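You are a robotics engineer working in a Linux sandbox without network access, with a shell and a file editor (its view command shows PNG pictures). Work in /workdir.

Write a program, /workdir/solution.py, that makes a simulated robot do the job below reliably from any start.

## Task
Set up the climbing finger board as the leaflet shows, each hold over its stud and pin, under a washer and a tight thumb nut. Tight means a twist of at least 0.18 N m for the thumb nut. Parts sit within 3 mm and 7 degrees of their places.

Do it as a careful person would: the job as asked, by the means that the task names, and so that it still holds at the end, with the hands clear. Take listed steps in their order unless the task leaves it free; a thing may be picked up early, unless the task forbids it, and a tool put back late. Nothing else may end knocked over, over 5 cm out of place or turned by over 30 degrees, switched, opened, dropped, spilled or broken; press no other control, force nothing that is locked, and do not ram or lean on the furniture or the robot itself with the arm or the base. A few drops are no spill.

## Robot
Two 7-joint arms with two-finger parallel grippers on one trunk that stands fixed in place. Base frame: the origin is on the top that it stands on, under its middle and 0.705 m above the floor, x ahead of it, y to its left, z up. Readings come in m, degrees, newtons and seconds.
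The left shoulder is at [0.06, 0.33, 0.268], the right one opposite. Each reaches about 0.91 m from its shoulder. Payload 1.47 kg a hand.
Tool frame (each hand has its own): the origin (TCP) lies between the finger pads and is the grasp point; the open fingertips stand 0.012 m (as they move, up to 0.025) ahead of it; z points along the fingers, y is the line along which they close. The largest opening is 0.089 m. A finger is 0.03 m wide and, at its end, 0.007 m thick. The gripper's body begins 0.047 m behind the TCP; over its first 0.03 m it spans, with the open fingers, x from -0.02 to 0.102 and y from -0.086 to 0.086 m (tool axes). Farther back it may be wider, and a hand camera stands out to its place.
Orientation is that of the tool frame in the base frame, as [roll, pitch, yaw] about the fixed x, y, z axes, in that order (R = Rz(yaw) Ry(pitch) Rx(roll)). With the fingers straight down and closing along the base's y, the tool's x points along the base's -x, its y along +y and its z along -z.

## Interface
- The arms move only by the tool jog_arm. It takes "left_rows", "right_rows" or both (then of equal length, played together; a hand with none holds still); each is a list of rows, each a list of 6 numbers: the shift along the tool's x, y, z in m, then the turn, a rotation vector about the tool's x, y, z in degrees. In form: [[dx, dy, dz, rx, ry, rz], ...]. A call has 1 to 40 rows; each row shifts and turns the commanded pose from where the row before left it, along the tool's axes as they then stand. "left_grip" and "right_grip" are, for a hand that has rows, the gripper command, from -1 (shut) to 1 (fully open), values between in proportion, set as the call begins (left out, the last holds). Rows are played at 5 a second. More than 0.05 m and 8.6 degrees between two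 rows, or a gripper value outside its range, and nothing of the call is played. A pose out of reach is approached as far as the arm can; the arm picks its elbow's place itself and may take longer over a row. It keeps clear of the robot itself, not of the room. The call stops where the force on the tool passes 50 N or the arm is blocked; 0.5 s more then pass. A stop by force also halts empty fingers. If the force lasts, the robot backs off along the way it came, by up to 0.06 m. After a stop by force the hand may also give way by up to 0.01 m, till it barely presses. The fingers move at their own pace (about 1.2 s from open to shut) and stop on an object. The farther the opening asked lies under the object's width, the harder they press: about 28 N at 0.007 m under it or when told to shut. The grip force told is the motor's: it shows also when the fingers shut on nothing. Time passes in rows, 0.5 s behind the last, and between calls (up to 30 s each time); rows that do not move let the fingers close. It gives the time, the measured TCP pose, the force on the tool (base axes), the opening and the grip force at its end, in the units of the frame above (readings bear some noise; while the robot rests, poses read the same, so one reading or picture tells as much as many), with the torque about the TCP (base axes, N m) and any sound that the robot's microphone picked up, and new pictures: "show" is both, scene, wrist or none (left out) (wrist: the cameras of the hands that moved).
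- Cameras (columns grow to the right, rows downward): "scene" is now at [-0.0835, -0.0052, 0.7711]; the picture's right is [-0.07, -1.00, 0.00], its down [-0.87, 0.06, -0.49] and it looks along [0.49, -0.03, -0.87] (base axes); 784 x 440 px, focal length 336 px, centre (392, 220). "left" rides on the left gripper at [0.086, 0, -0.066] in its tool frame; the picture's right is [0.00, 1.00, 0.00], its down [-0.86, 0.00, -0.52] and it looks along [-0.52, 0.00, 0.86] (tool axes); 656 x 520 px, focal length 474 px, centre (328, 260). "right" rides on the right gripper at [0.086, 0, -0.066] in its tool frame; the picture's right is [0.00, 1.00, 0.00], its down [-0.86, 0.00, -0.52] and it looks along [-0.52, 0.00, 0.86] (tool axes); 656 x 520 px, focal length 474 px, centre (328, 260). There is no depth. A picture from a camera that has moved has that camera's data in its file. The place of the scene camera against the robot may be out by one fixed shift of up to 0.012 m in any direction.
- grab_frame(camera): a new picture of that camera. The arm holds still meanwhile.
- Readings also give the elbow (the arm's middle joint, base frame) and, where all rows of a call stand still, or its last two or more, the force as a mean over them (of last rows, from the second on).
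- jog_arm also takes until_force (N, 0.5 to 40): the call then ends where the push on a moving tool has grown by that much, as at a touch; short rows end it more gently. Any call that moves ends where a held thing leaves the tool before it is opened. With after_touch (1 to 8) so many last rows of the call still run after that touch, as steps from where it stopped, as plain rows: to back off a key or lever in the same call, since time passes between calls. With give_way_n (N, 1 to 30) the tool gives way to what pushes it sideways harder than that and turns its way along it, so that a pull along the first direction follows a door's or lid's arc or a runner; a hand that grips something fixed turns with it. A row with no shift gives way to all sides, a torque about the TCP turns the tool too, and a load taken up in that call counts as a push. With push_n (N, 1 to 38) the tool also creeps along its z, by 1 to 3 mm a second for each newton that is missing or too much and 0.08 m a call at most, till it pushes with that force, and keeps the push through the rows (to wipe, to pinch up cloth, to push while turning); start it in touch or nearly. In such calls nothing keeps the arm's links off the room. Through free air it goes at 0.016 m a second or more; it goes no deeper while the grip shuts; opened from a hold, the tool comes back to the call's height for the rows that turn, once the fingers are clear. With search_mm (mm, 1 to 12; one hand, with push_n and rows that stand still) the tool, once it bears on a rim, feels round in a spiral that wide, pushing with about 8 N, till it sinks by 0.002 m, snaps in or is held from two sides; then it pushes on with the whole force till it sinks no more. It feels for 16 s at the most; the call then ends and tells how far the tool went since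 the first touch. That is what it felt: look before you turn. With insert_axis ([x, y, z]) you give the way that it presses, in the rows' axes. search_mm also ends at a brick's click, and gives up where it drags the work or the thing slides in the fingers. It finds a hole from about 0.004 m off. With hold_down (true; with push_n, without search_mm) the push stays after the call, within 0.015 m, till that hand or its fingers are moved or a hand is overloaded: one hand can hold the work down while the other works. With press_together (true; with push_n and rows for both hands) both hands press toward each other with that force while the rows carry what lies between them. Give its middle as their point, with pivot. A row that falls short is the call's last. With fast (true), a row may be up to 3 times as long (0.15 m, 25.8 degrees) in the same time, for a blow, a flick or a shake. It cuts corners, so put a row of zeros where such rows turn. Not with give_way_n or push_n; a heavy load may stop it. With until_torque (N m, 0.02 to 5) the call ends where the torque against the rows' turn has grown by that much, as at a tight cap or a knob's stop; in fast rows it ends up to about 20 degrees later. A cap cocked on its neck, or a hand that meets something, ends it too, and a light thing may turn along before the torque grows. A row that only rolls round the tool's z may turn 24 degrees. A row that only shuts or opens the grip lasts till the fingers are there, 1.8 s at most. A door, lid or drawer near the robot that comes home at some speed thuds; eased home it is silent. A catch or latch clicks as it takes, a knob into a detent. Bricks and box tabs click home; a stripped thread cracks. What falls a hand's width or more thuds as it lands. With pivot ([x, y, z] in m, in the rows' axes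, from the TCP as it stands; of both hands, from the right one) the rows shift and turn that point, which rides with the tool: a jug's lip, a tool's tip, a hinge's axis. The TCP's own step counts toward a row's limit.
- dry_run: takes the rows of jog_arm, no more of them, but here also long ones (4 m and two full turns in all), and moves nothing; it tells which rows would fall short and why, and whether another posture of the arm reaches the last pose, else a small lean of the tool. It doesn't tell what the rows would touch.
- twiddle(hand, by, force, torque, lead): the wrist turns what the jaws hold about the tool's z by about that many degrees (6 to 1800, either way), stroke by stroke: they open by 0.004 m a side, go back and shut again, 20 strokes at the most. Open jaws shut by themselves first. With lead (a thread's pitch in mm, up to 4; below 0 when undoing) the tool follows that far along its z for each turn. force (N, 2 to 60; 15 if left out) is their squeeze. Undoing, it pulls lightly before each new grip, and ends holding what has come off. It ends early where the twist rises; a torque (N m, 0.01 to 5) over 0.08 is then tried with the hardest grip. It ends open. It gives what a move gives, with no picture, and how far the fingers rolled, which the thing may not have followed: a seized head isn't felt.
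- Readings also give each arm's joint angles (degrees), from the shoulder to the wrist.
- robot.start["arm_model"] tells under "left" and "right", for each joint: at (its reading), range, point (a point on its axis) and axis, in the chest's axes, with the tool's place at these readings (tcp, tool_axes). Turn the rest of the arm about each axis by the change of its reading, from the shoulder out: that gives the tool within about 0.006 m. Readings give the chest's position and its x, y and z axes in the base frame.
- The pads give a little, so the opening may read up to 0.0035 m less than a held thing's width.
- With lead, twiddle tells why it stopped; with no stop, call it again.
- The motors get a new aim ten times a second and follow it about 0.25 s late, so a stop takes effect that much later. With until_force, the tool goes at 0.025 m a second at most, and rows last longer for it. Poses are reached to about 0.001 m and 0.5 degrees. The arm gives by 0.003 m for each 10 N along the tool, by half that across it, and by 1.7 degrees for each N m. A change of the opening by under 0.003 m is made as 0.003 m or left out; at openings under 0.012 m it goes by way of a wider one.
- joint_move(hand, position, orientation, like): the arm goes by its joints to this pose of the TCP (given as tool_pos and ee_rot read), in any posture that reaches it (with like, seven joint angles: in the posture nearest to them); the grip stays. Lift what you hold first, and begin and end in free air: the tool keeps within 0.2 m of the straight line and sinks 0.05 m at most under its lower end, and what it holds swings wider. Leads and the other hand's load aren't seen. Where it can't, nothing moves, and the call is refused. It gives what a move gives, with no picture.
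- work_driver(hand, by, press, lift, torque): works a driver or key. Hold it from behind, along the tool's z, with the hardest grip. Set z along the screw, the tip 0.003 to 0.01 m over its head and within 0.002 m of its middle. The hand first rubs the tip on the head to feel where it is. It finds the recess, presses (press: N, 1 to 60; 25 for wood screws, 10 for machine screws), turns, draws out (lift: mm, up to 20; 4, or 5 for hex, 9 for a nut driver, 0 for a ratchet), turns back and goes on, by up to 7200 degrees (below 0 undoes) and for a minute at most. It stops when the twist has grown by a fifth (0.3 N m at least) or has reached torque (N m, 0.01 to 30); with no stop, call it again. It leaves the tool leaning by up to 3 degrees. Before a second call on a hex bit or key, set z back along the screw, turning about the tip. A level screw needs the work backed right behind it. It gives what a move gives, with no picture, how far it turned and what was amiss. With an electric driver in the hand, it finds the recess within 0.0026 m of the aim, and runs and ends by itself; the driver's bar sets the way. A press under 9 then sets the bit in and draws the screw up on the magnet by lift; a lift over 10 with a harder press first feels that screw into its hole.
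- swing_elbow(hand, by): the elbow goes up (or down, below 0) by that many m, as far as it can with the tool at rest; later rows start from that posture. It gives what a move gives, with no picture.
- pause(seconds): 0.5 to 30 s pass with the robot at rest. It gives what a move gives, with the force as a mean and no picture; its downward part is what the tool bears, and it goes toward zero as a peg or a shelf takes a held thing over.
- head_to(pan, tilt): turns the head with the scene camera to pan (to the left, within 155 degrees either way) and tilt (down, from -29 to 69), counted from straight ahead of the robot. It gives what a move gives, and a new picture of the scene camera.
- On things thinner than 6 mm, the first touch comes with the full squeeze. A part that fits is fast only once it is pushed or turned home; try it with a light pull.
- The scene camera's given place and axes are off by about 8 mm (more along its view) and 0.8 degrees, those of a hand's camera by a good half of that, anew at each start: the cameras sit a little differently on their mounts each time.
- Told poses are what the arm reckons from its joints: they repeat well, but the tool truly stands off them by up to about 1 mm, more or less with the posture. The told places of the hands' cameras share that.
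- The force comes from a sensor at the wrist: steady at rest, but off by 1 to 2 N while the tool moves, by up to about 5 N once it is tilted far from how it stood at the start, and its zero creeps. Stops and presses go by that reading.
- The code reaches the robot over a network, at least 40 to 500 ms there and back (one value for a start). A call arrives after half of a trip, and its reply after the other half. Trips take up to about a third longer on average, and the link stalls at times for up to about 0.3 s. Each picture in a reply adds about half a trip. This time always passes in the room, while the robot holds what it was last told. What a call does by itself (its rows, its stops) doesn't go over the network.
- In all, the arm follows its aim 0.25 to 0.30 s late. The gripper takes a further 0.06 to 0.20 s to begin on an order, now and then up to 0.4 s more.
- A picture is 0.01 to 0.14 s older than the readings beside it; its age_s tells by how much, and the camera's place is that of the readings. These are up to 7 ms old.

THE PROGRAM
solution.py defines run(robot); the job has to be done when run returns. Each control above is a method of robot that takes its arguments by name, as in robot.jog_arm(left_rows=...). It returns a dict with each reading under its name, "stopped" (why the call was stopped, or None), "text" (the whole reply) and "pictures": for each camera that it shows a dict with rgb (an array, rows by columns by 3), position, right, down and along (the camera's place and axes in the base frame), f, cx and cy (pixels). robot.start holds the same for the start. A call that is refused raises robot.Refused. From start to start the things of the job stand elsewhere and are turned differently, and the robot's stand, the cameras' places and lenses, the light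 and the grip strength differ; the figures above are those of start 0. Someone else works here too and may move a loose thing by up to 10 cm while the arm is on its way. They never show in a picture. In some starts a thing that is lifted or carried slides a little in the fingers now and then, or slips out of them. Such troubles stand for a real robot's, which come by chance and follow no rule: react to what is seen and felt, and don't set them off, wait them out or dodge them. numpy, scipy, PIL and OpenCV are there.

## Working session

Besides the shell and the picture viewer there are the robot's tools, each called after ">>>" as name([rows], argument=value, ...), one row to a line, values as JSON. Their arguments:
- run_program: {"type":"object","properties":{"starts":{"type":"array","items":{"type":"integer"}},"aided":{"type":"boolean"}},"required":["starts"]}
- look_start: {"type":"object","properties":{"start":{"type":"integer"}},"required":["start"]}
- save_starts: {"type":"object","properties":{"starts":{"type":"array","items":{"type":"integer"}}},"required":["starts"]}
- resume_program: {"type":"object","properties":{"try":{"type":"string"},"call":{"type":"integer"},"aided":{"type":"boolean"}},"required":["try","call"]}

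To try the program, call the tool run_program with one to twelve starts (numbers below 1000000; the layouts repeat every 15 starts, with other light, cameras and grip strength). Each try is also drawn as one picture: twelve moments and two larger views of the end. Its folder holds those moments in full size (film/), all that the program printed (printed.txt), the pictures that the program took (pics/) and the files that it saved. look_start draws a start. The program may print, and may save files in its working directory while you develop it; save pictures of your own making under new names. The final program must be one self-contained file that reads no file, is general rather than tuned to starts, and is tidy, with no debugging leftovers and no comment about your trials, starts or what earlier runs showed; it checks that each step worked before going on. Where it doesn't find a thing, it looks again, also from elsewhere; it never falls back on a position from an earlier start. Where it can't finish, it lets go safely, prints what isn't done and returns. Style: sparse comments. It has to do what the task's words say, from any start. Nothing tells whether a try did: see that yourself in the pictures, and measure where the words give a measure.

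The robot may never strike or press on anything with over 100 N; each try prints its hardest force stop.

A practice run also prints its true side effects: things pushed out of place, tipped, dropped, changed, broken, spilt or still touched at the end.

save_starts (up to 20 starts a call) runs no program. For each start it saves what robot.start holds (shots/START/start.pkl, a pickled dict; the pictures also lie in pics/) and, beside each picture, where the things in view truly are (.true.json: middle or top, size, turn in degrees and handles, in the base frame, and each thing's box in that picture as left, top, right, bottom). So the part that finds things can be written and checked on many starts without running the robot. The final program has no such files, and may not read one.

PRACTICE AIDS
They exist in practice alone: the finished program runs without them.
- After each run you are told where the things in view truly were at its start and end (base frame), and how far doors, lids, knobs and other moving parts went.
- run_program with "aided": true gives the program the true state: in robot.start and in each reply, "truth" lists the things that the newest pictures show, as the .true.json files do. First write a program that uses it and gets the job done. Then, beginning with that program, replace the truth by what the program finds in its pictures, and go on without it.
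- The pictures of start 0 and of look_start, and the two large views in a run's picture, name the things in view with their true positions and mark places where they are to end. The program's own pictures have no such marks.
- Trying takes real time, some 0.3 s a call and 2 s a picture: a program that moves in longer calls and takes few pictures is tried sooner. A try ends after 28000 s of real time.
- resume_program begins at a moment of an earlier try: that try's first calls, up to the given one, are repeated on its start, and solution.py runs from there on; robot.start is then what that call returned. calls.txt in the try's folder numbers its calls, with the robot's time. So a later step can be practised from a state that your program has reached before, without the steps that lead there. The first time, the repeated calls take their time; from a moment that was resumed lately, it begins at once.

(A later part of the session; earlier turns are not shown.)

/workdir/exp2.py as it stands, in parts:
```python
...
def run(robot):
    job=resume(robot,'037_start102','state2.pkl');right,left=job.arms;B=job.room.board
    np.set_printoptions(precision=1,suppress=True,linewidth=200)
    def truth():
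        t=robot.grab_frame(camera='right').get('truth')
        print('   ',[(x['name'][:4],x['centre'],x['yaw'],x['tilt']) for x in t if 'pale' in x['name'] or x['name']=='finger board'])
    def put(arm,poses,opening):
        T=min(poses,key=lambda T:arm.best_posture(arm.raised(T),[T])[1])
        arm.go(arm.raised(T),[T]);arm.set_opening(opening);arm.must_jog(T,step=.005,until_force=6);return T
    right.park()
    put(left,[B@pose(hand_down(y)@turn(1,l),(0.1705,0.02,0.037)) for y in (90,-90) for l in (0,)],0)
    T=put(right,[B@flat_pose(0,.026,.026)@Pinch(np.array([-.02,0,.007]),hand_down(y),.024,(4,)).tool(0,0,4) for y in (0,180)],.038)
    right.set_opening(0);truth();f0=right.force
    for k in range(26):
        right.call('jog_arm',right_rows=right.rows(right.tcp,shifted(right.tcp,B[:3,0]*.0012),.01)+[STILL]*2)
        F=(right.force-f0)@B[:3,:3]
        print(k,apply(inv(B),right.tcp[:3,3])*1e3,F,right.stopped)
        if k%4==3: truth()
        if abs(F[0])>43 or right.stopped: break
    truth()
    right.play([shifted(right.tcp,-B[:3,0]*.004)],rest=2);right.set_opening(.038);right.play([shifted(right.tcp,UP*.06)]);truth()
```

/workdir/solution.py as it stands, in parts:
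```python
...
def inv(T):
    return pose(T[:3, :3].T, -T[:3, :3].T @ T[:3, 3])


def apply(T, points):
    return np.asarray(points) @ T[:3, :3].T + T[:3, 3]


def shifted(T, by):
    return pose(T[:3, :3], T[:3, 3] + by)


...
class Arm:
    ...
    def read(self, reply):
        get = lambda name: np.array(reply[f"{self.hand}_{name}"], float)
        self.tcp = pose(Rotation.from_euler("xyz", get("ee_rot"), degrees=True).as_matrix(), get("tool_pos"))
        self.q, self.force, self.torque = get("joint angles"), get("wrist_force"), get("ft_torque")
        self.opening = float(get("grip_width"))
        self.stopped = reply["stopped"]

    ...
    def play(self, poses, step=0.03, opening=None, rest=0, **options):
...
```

>>> resume_program(try="037_start102", call=136, aided=true)

```text
start 102: the program crashed; ended at 274 s after 8 calls; force stops 0; side effects: fb base is still touched; picture: runs/038_start102/film.png
truly, at the start (base frame, m): red climbing hold middle [0.253, -0.106, 0.02], turned 53.0 degrees; blue climbing hold middle [0.427, -0.171, 0.017], turned -122.0 degrees; thick washer middle [0.724, 0.19, 0.018], turned 45.0 degrees; yellow climbing hold middle [0.166, -0.187, 0.02], turned 45.0 degrees; thick washer middle [0.765, 0.231, 0.018], turned 45.0 degrees; green climbing hold middle [0.336, -0.237, 0.02], turned -74.0 degrees; dark finger rung middle [0.085, -0.13, 0.019], turned 98.0 degrees; pale finger rung middle [0.223, -0.327, 0.016], turned 126.0 degrees; climbing peg middle [0.605, 0.483, 0.044], turned -110.0 degrees; climbing peg middle [0.636, 0.358, 0.044], turned -107.0 degrees; climbing peg middle [0.759, 0.308, 0.044], turned -107.0 degrees; thumb nut middle [0.61, 0.247, 0.017], turned 115.0 degrees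; thumb nut middle [0.677, 0.284, 0.017], turned -152.0 degrees; thumb nut middle [0.741, 0.128, 0.01], turned -1.0 degrees; thumb nut middle [0.518, 0.267, 0.017], turned 42.0 degrees; coffee dripper middle [0.616, 0.767, 0.159], turned -55.0 degrees
truly, at the end (base frame, m): red climbing hold middle [0.253, -0.106, 0.02], turned 53.0 degrees; blue climbing hold middle [0.427, -0.171, 0.017], turned -122.0 degrees; thick washer middle [0.724, 0.19, 0.018], turned 45.0 degrees; yellow climbing hold middle [0.166, -0.187, 0.02], turned 45.0 degrees; thick washer middle [0.765, 0.231, 0.018], turned 45.0 degrees; green climbing hold middle [0.336, -0.237, 0.02], turned -74.0 degrees; dark finger rung middle [0.361, 0.148, 0.036], turned 45.0 degrees; pale finger rung middle [0.398, 0.112, 0.033], turned -135.0 degrees; climbing peg middle [0.605, 0.483, 0.044], turned -110.0 degrees; climbing peg middle [0.636, 0.358, 0.044], turned -107.0 degrees; thumb nut middle [0.61, 0.247, 0.017], turned 115.0 degrees; thumb nut middle [0.677, 0.284, 0.017], turned -152.0 degrees; thumb nut middle [0.741, 0.128, 0.01], turned -1.0 degrees; thumb nut middle [0.518, 0.267, 0.017], turned 42.0 degrees; fixings board middle [0.656, 0.298, 0.012], turned 45.0 degrees; finger board middle [0.416, 0.093, 0.033], turned 45.0 degrees
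Traceback (most recent call last):
  File "solution.py", line 12, in run
    put(left,[B@pose(hand_down(y)@turn(1,l),(0.1705,0.02,0.037)) for y in (90,-90) for l in (0,)],0)
    ~~~^^^^^^^^^^^^^^^^^^^^^^^^^^^^^^^^^^^^^^^^^^^^^^^^^^^^^^^^^^^^^^^^^^^^^^^^^^^^^^^^^^^^^^^^^^^^^
  File "solution.py", line 10, in put
    arm.go(arm.raised(T),[T]);arm.set_opening(opening);arm.must_jog(T,step=.005,until_force=6);return T
                                                       ~~~~~~~~~~~~^^^^^^^^^^^^^^^^^^^^^^^^^^^
  File "src", line 1174, in must_jog
<run_path>.Trouble: the left arm fell short: stopped in row 17 (left hand): the force on the tool changed by as much as was asked; the commanded pose now lies on the row's line, as far along as the tool got
```

```bash
cd /workdir; cp final.py solution.py
```

```text
(no output)
```

```bash
cd /workdir; sed -i 's/(0.1705,0.02,0.037)/(0.1765,0.02,0.038)/' exp2.py; python - <<'E'
s=open('/workdir/exp2.py').read()
s=s.replace("    T=put(right","    left.play([shifted(left.tcp,-B[:3,0]*.008)],step=.001,until_force=2);print('left at',apply(inv(B),left.tcp[:3,3])*1e3)\n    T=put(right").replace("range(26)","range(34)")
open('/workdir/exp2.py','w').write(s)
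E
cp exp2.py solution.py
```

```text
(no output)
```

>>> resume_program(try="037_start102", call=136, aided=true)

```text
start 102: the program ran to its end; ended at 351 s after 65 calls; force stops 0; side effects: fb base is still touched; picture: runs/039_start102/film.png
truly, at the start (base frame, m): red climbing hold middle [0.253, -0.106, 0.02], turned 53.0 degrees; blue climbing hold middle [0.427, -0.171, 0.017], turned -122.0 degrees; thick washer middle [0.724, 0.19, 0.018], turned 45.0 degrees; yellow climbing hold middle [0.166, -0.187, 0.02], turned 45.0 degrees; thick washer middle [0.765, 0.231, 0.018], turned 45.0 degrees; green climbing hold middle [0.336, -0.237, 0.02], turned -74.0 degrees; dark finger rung middle [0.085, -0.13, 0.019], turned 98.0 degrees; pale finger rung middle [0.223, -0.327, 0.016], turned 126.0 degrees; climbing peg middle [0.605, 0.483, 0.044], turned -110.0 degrees; climbing peg middle [0.636, 0.358, 0.044], turned -107.0 degrees; climbing peg middle [0.759, 0.308, 0.044], turned -107.0 degrees; thumb nut middle [0.61, 0.247, 0.017], turned 115.0 degrees; thumb nut middle [0.677, 0.284, 0.017], turned -152.0 degrees; thumb nut middle [0.741, 0.128, 0.01], turned -1.0 degrees; thumb nut middle [0.518, 0.267, 0.017], turned 42.0 degrees; coffee dripper middle [0.616, 0.767, 0.159], turned -55.0 degrees
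truly, at the end (base frame, m): red climbing hold middle [0.253, -0.106, 0.02], turned 53.0 degrees; thick washer middle [0.683, 0.148, 0.018], turned 45.0 degrees; blue climbing hold middle [0.427, -0.171, 0.017], turned -122.0 degrees; yellow climbing hold middle [0.166, -0.187, 0.02], turned 45.0 degrees; green climbing hold middle [0.336, -0.237, 0.02], turned -74.0 degrees; dark finger rung middle [0.362, 0.151, 0.036], turned 45.0 degrees; pale finger rung middle [0.399, 0.114, 0.033], turned -135.0 degrees; climbing peg middle [0.605, 0.483, 0.044], turned -110.0 degrees; climbing peg middle [0.636, 0.358, 0.044], turned -107.0 degrees; thumb nut middle [0.518, 0.267, 0.017], turned 42.0 degrees; finger board middle [0.417, 0.095, 0.033], turned 45.0 degrees; fixings board middle [0.656, 0.298, 0.012], turned 45.0 degrees; finger board leaflet middle [0.239, 0.27, 0.133], turned 45.0 degrees; climbing hold board middle [0.211, -0.147, 0.005], turned 45.0 degrees; coffee pad middle [0.654, 0.654, 0.018], turned 135.0 degrees; coffee pad middle [0.654, 0.654, 0.006], turned 135.0 degrees
, [0.416, 0.093, 0.033], 45.0, 0)]
0 [-19.5  26.2  53.7] [-2.4  1.   0.7] None
1 [-19.5  26.2  53.7] [-6.8  0.4  2.5] None
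2 [-19.4  26.2  53.7] [-10.2  -0.2   4. ] None
3 [-18.4  26.3  53.5] [-10.3  -0.    4.4] None
    [('pale', [0.398, 0.113, 0.033], -135.0, 0), ('fing', [0.416, 0.094, 0.033], 45.0, 0)]
4 [-18.4  26.3  53.5] [-11.7   0.1   2.5] None
5 [-17.7  26.3  53.5] [-12.4   0.6   3.6] None
6 [-17.   26.6  53.5] [-13.6  -0.3   3.9] None
7 [-16.   26.7  53.5] [-14.8   0.    5.4] None
    [('pale', [0.4, 0.115, 0.033], -135.0, 0), ('fing', [0.418, 0.096, 0.033], 45.0, 0)]
8 [-15.7  26.7  53.5] [-17.3  -0.4   6. ] None
9 [-14.4  26.8  53.6] [-15.9   0.6   5. ] None
10 [-14.3  26.9  53.6] [-19.2  -0.2   6.9] None
11 [-12.8  26.9  53.1] [-19.2  -0.4   7.1] None
    [('pale', [0.401, 0.116, 0.033], -135.0, 0), ('fing', [0.419, 0.098, 0.033], 45.0, 0)]
12 [-12.3  26.9  52.9] [-20.9  -0.6   7.6] None
13 [-12.1  27.2  52.8] [-20.9  -0.5   7.6] None
14 [-10.4  27.2  52.6] [-20.7  -0.6   6.7] None
15 [-10.   27.3  52.5] [-20.7  -0.3   5.7] None
    [('pale', [0.402, 0.117, 0.033], -135.0, 0), ('fing', [0.42, 0.098, 0.033], 45.0, 0)]
16 [-8.7 27.3 52.2] [-21.6  -0.5   6.2] None
17 [-7.8 27.5 52.1] [-21.7   0.1   6.2] None
18 [-6.3 27.3 51.8] [-21.6  -0.8   6.1] None
19 [-5.4 27.2 51.5] [-21.1  -0.6   4.5] None
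    [('pale', [0.402, 0.118, 0.033], -135.0, 0), ('fing', [0.42, 0.1, 0.033], 45.0, 0)]
20 [-5.3 27.2 51.5] [-22.1   0.2   5.1] None
21 [-3.1 27.5 51.3] [-22.7   0.1   5. ] None
22 [-2.1 27.7 51.4] [-23.6  -0.2   5.4] None
23 [-1.4 27.8 51.4] [-24.3  -0.5   5.8] None
    [('pale', [0.404, 0.12, 0.033], -135.0, 0), ('fing', [0.422, 0.101, 0.033], 45.0, 0)]
24 [-0.3 27.9 51.2] [-24.    0.1   5.7] None
25 [ 1.  28.  51.3] [-24.   -0.    5.6] None
26 [ 1.2 28.  51.3] [-23.9   0.1   5.5] None
27 [ 2.9 27.7 51.3] [-23.9  -0.1   5.5] None
    [('pale', [0.404, 0.121, 0.033], -135.0, 0), ('fing', [0.422, 0.102, 0.033], 45.0, 0)]
28 [ 4.4 28.  51.2] [-23.7  -0.2   5.7] None
29 [ 6.5 27.9 51.4] [-22.8  -0.    5.5] None
30 [ 6.8 27.9 51.4] [-24.    0.1   6. ] None
31 [ 8.2 28.  51.4] [-24.   -0.    5.9] None
    [('pale', [0.404, 0.121, 0.033], -135.0, 0), ('fing', [0.422, 0.102, 0.033], 45.0, 0)]
32 [10.1 27.9 51.4] [-23.1   0.7   4.9] None
33 [10.4 27.9 51.4] [-24.3   0.6   5.5] None
    [('pale', [0.404, 0.121, 0.033], -135.0, 0), ('fing', [0.422, 0.102, 0.033], 45.0, 0)]
    [('pale', [0.399, 0.114, 0.033], -135.0, 0), ('fing', [0.417, 0.095, 0.033], 45.0, 0)]
```

```bash
cd /workdir; cp final.py solution.py; cat runs/039*/printed.txt | cut -c1-200
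```

```text
left at [172.7  19.6  38.9]
    [('pale', [0.397, 0.112, 0.033], -135.0, 0), ('fing', [0.416, 0.093, 0.033], 45.0, 0)]
0 [-19.5  26.2  53.7] [-2.4  1.   0.7] None
1 [-19.5  26.2  53.7] [-6.8  0.4  2.5] None
2 [-19.4  26.2  53.7] [-10.2  -0.2   4. ] None
3 [-18.4  26.3  53.5] [-10.3  -0.    4.4] None
    [('pale', [0.398, 0.113, 0.033], -135.0, 0), ('fing', [0.416, 0.094, 0.033], 45.0, 0)]
4 [-18.4  26.3  53.5] [-11.7   0.1   2.5] None
5 [-17.7  26.3  53.5] [-12.4   0.6   3.6] None
6 [-17.   26.6  53.5] [-13.6  -0.3   3.9] None
7 [-16.   26.7  53.5] [-14.8   0.    5.4] None
    [('pale', [0.4, 0.115, 0.033], -135.0, 0), ('fing', [0.418, 0.096, 0.033], 45.0, 0)]
8 [-15.7  26.7  53.5] [-17.3  -0.4   6. ] None
9 [-14.4  26.8  53.6] [-15.9   0.6   5. ] None
10 [-14.3  26.9  53.6] [-19.2  -0.2   6.9] None
11 [-12.8  26.9  53.1] [-19.2  -0.4   7.1] None
    [('pale', [0.401, 0.116, 0.033], -135.0, 0), ('fing', [0.419, 0.098, 0.033], 45.0, 0)]
12 [-12.3  26.9  52.9] [-20.9  -0.6   7.6] None
13 [-12.1  27.2  52.8] [-20.9  -0.5   7.6] None
14 [-10.4  27.2  52.6] [-20.7  -0.6   6.7] None
15 [-10.   27.3  52.5] [-20.7  -0.3   5.7] None
    [('pale', [0.402, 0.117, 0.033], -135.0, 0), ('fing', [0.42, 0.098, 0.033], 45.0, 0)]
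16 [-8.7 27.3 52.2] [-21.6  -0.5   6.2] None
17 [-7.8 27.5 52.1] [-21.7   0.1   6.2] None
18 [-6.3 27.3 51.8] [-21.6  -0.8   6.1] None
19 [-5.4 27.2 51.5] [-21.1  -0.6   4.5] None
    [('pale', [0.402, 0.118, 0.033], -135.0, 0), ('fing', [0.42, 0.1, 0.033], 45.0, 0)]
20 [-5.3 27.2 51.5] [-22.1   0.2   5.1] None
21 [-3.1 27.5 51.3] [-22.7   0.1   5. ] None
22 [-2.1 27.7 51.4] [-23.6  -0.2   5.4] None
23 [-1.4 27.8 51.4] [-24.3  -0.5   5.8] None
    [('pale', [0.404, 0.12, 0.033], -135.0, 0), ('fing', [0.422, 0.101, 0.033], 45.0, 0)]
24 [-0.3 27.9 51.2] [-24.    0.1   5.7] None
25 [ 1.  28.  51.3] [-24.   -0.    5.6] None
26 [ 1.2 28.  51.3] [-23.9   0.1   5.5] None
27 [ 2.9 27.7 51.3] [-23.9  -0.1   5.5] None
    [('pale', [0.404, 0.121, 0.033], -135.0, 0), ('fing', [0.422, 0.102, 0.033], 45.0, 0)]
28 [ 4.4 28.  51.2] [-23.7  -0.2   5.7] None
29 [ 6.5 27.9 51.4] [-22.8  -0.    5.5] None
30 [ 6.8 27.9 51.4] [-24.    0.1   6. ] None
31 [ 8.2 28.  51.4] [-24.   -0.    5.9] None
    [('pale', [0.404, 0.121, 0.033], -135.0, 0), ('fing', [0.422, 0.102, 0.033], 45.0, 0)]
32 [10.1 27.9 51.4] [-23.1   0.7   4.9] None
33 [10.4 27.9 51.4] [-24.3   0.6   5.5] None
    [('pale', [0.404, 0.121, 0.033], -135.0, 0), ('fing', [0.422, 0.102, 0.033], 45.0, 0)]
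    [('pale', [0.399, 0.114, 0.033], -135.0, 0), ('fing', [0.417, 0.095, 0.033], 45.0, 0)]
```

```bash
cd /workdir; grep -n "TROUBLE" runs/037*/log.txt | grep -v "come free" | cut -c1-130; sed -n '/t5[0-9][0-9] .*STEP/,$p' runs/037_start106/log.txt | grep -E "STEP|PLAN|TROUBLE|look_around|track|closed|SHOVE" | sed -n 1,62p | cut -c1-200
```

```text
runs/037_start104/log.txt:1:[26 p11 t48 c5] TROUBLE the right camera could not be calibrated
runs/037_start104/log.txt:297:[497 p111 t1269 c95] TROUBLE the thumb nut slipped out of the fingers
runs/037_start104/log.txt:343:[557 p122 t1548 c114] TROUBLE no posture of the left arm reaches [0.66 0.51 0.13]
runs/037_start104/log.txt:410:[653 p141 t1900 c135] TROUBLE the peg slipped out of the fingers
runs/037_start105/log.txt:83:[191 p50 t384 c60] TROUBLE the yellow hold is not where it was
runs/037_start105/log.txt:410:[634 p130 t1842 c105] TROUBLE the peg is not where it was
runs/037_start106/log.txt:192:[340 p78 t594 c83] TROUBLE no grasp reaches the washer
runs/037_start106/log.txt:215:[418 p98 t788 c142] TROUBLE no grasp reaches the washer
runs/037_start106/log.txt:219:[428 p102 t808 c148] TROUBLE the washer is not where it was
runs/037_start106/log.txt:224:[439 p107 t828 c150] TROUBLE the washer is not where it was
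runs/037_start106/log.txt:230:[454 p112 t854 c154] TROUBLE the fingers missed the washer
runs/037_start106/log.txt:260:[515 p125 t975 c183] TROUBLE the washer is not where it was
runs/037_start106/log.txt:280:[539 p130 t1014 c192] TROUBLE the fingers missed the washer
runs/037_start107/log.txt:74:[171 p45 t275 c48] TROUBLE the blue hold slipped out of the fingers
runs/037_start108/log.txt:296:[476 p100 t1068 c88] TROUBLE the thumb nut is not where it was
runs/037_start109/log.txt:57:[138 p40 t234 c47] TROUBLE the red hold is not where it was
runs/037_start112/log.txt:451:[661 p127 t1683 c99] TROUBLE the peg has slid too far in the fingers
runs/037_start113/log.txt:274:[439 p92 t940 c81] TROUBLE the thumb nut is not where it was
[296 p72 t531 c74] STEP 8
[297 p72 t537 c78] PLAN washer True left cost 3.5 p[770.1 226.8 39.8] r[180.0 -10.0 -44.8] -> p[383.9 -30.5 78.6] r[-180.0 -9.9 -30.0] open 36
[300 p73 t544 c78] track washer p[764.8 230.5 15.8] r[0.0 0.0 0.8] sc 0.81 h 0.81 seen 1.00 last 0.82 moved 1.1 turn 0.8
[309 p74 t555 c78] track washer p[765.2 230.8 16.4] r[-0.0 -0.0 1.8] sc 0.80 h 0.90 seen 1.00 last 0.86 moved 0.7 turn 1.8
[314 p74 t561 c78] closed 21.9 of 22.0 F [-0.4  0.3  0.2] p[-0.5 0.5 0.1] r[0.0 -0.1 -0.2]
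[338 p78 t589 c79] STEP 9
[340 p78 t594 c83] TROUBLE no grasp reaches the washer
[344 p79 t604 c84] look_around [-0.   -0.3   0.01] 1 [('washer', array([  -2.65, -304.47,    5.1 ]))] 17
[352 p82 t615 c85] look_around [-0.   -0.3   0.01] 3 [('washer', array([  -2.65, -304.47,    5.1 ]))] 17
[354 p83 t618 c86] look_around [-0.  -0.3  0. ] 1 [('washer', array([  -2.65, -304.47,    5.1 ]))] 17
[363 p86 t631 c89] look_around [0.62 0.34 0.  ] 3 [] 17
[364 p86 t644 c108] PLAN peg False left cost 1.1 p[580.7 278.8 79.3] r[180.0 -0.0 75.3] -> p[239.3 -76.8 80.0] r[180.0 -0.0 75.3] open 39
[366 p87 t658 c108] track peg p[580.3 278.7 8.2] r[-0.0 -0.0 -4.9] sc 1.00 h 1.00 seen 1.00 last 1.00 moved 0.5 turn 1.3
[368 p88 t660 c108] track peg p[580.3 278.3 8.2] r[-0.0 -0.0 -4.6] sc 1.00 h 1.00 seen 1.00 last 1.00 moved 0.4 turn 1.6
[370 p88 t665 c108] closed 24.8 of 25.0 F [-0.7  0.   0.6] p[-0.4 0.1 -0.9] r[0.1 0.1 0.0]
[390 p92 t698 c108] look_around [ 0.24 -0.08  0.04] 3 [] 17
[391 p92 t702 c126] PLAN thumb nut False left cost 0.9 p[514.2 336.5 36.7] r[-180.0 -0.0 125.5] -> p[302.9 -112.3 37.3] r[-180.0 -0.0 80.5] open 42
[394 p93 t724 c126] track thumb nut p[513.9 336.9 8.6] r[0.0 0.0 -99.5] sc 0.98 h 1.00 seen 1.00 last 0.98 moved 0.5 turn 0.0
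[396 p94 t728 c126] track thumb nut p[513.8 337.0 9.3] r[-0.0 0.0 -99.2] sc 0.87 h 0.93 seen 1.00 last 0.83 moved 0.7 turn 0.3
[398 p94 t732 c126] closed 29.2 of 28.4 F [-0.7 -0.2  0.6] p[-0.5 0.2 -0.3] r[-0.2 -0.1 0.1]
[416 p98 t767 c127] look_around [ 0.3  -0.11  0.02] 3 [] 17
[418 p98 t788 c142] SHOVE washer left None
[418 p98 t788 c142] TROUBLE no grasp reaches the washer
[425 p101 t798 c145] look_around [0.55 0.3  0.02] 3 [] 17
[425 p101 t798 c148] PLAN washer True left cost 3.7 p[702.7 359.6 47.3] r[-170.6 5.4 29.8] -> p[521.5 132.7 77.0] r[-179.9 -0.0 30.0] open 36
[428 p102 t808 c148] track washer p[706.1 364.8 24.3] r[0.0 -0.0 -8.4] sc 0.06 h 0.05 seen 1.00 last 0.06 moved 2.7 turn 10.8
[428 p102 t808 c148] TROUBLE the washer is not where it was
[435 p105 t818 c150] look_around [0.71 0.37 0.03] 3 [] 17
[435 p105 t818 c150] PLAN washer True left cost 1.9 p[561.0 311.0 45.8] r[180.0 30.3 24.4] -> p[530.1 137.7 77.0] r[-179.9 -0.0 30.0] open 36
[437 p106 t825 c150] track washer p[552.1 307.1 26.2] r[-15.6 24.5 -10.9] sc 0.35 h 0.41 seen 1.00 last 0.37 moved 1.6 turn 1.8
[439 p107 t828 c150] track washer p[551.6 307.1 26.3] r[-21.2 25.1 -11.7] sc 0.27 h 0.29 seen 1.00 last 0.29 moved 0.5 turn 5.5
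[439 p107 t828 c150] TROUBLE the washer is not where it was
[447 p110 t839 c153] look_around [0.55 0.31 0.03] 3 [] 17
[447 p110 t839 c154] PLAN washer True left cost 2.5 p[544.4 302.8 47.7] r[180.0 -24.0 37.1] -> p[538.8 142.7 77.0] r[-179.9 -0.0 30.0] open 36
[449 p111 t844 c154] track washer p[546.1 302.2 21.7] r[7.9 -22.0 -3.3] sc 0.45 h 0.38 seen 1.00 last 0.44 moved 1.3 turn 8.2
[451 p112 t848 c154] track washer p[546.3 302.6 21.7] r[7.9 -21.0 1.0] sc 0.40 h 0.32 seen 1.00 last 0.42 moved 0.5 turn 3.4
[453 p112 t852 c154] closed 12.7 of 22.0 F [-2.2  0.9  0.2] p[0.3 -0.3 0.5] r[0.1 -0.3 0.1]
[454 p112 t854 c154] TROUBLE the fingers missed the washer
[462 p115 t863 c157] look_around [0.55 0.3  0.02] 3 [('washer', array([545.6 , 302.36,  23.53]))] 17
[468 p118 t874 c160] look_around [0.55 0.3  0.02] 3 [] 17
[469 p118 t889 c181] PLAN thumb nut False left cost 1.6 p[679.4 231.2 36.7] r[180.0 -0.0 92.1] -> p[352.3 -161.8 37.3] r[180.0 -0.0 92.1] open 42
[471 p119 t905 c181] track thumb nut p[679.8 231.0 8.6] r[-0.0 -0.0 166.6] sc 0.98 h 1.00 seen 1.00 last 0.98 moved 0.5 turn 0.6
[478 p120 t913 c181] track thumb nut p[679.7 231.0 8.7] r[0.0 -0.0 166.7] sc 0.86 h 0.93 seen 1.00 last 0.80 moved 0.2 turn 0.1
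[482 p120 t918 c182] closed 29.2 of 28.4 F [-1.  -0.3  0.1] p[-0.2 -0.1 0.4] r[0.1 0.0 -0.3]
[510 p124 t962 c182] look_around [ 0.35 -0.16  0.02] 3 [] 17
[511 p124 t965 c183] PLAN washer True left cost 1.8 p[674.8 231.1 43.8] r[180.0 13.6 -178.1] -> p[530.1 137.7 77.0] r[179.9 -0.1 150.0] open 36
[515 p125 t975 c183] track washer p[679.6 231.3 21.9] r[0.0 -0.0 2.1] sc 0.00 h 0.00 seen 1.00 last 0.00 moved 0.0 turn 13.6
[515 p125 t975 c183] TROUBLE the washer is not where it was
[521 p128 t982 c186] look_around [0.68 0.23 0.02] 3 [] 17
[521 p128 t982 c191] PLAN washer True left cost 9.1 p[805.7 270.3 43.0] r[-180.0 -15.0 -14.7] -> p[524.0 137.7 80.0] r[-179.9 -15.0 -0.0] open 36
[523 p129 t995 c192] track washer p[813.5 268.9 18.1] r[-0.0 -0.0 -4.4] sc 0.91 h 0.92 seen 1.00 last 0.90 moved 1.8 turn 1.9
[533 p130 t1006 c192] track washer p[813.4 269.0 17.6] r[-0.0 -0.0 -7.9] sc 0.81 h 0.86 seen 1.00 last 0.77 moved 0.5 turn 1.7
[538 p130 t1013 c192] closed 11.9 of 22.0 F [-1.8 -0.3  0.6] p[1.8 -0.4 -3.7] r[-0.1 -0.0 0.0]
[539 p130 t1014 c192] TROUBLE the fingers missed the washer
[552 p133 t1030 c192] look_around [0.81 0.27 0.02] 3 [] 17
[554 p133 t1037 c200] PLAN peg False left cost 2.6 p[769.7 281.9 79.1] r[180.0 -10.0 45.3] -> p[634.0 218.8 79.6] r[-180.0 -10.0 45.3] open 39
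[556 p134 t1044 c200] track peg p[770.7 282.7 8.0] r[0.0 0.0 -2.1] sc 1.00 h 1.00 seen 1.00 last 1.00 moved 1.3 turn 4.7
[558 p135 t1046 c200] track peg p[770.6 282.7 7.6] r[0.0 0.0 0.3] sc 1.00 h 1.00 seen 1.00 last 1.00 moved 0.4 turn 2.4
[564 p135 t1054 c200] closed 24.3 of 25.0 F [-1.9 -0.5 -0.3] p[0.4 -0.5 0.6] r[-0.1 -0.2 -0.1]
[587 p139 t1087 c201] look_around [0.64 0.22 0.04] 3 [] 17
[587 p139 t1087 c202] PLAN washer True left cost 4.5 p[811.9 268.6 42.1] r[-180.0 30.0 135.3] -> p[528.1 138.9 81.2] r[179.9 29.9 150.0] open 36
[590 p140 t1092 c202] track washer p[813.1 267.0 16.6] r[0.0 0.0 -4.5] sc 0.75 h 0.86 seen 1.00 last 0.76 moved 0.6 turn 1.9
```

```bash
cd /workdir; ls; wc -l src/*.py; cmp solution.py final.py && echo same
```

```text
__pycache__
ba.py
ba2.py
ba_out.pkl
build.py
c1.pkl
c1.py
caps.py
carries.pkl
cast.py
cast2.py
dev.py
devsol.py
drift.pkl
drift2.pkl
dv.py
e30.py
e31.py
e40.py
e41.py
e42.py
ed.py
ed1.py
exp1.py
exp2.py
faultsol.py
final.py
final_v1.py
g.py
g1.py
g2.py
g3.py
g4.py
g5.py
g6.py
g7.py
gapsol.py
hf.py
holds0.pkl
holds1.pkl
hook.py
kin0.py
kin1.py
l66.py
l75.py
ld.py
ldstate.py
lg.sh
lib0.py
lt.py
lv.py
m107.py
m66.py
m90.py
mkcarry.py
mont.py
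o.py
o1.txt
o2.txt
old
pics
q.py
runs
shots
solution.py
src
src_bak1
src_bak10
src_bak11
src_bak12
src_bak2
src_bak3
src_bak4
src_bak5
src_bak6
src_bak7
src_bak8
src_bak9
st.py
start0
t.py
t10.py
t11.py
t12.py
t13.py
t14.py
t15.py
t16.py
t17.py
t2.py
t3.py
t4.py
t5.py
t6.py
t7.py
t8.py
t9.py
u1.py
u2.py
u3.py
u4.py
u5.py
u6.py
u7.py
v
w1.py
w2.py
w3.py
   127 src/a_geom.py
   122 src/b_kin.py
   142 src/c_shapes.py
   146 src/d_view.py
    92 src/e0_fit.py
   227 src/e1_find.py
   200 src/f_room.py
   385 src/g_arm.py
   329 src/h_survey.py
   277 src/i_plan.py
   466 src/j_job.py
  2513 total
same
```

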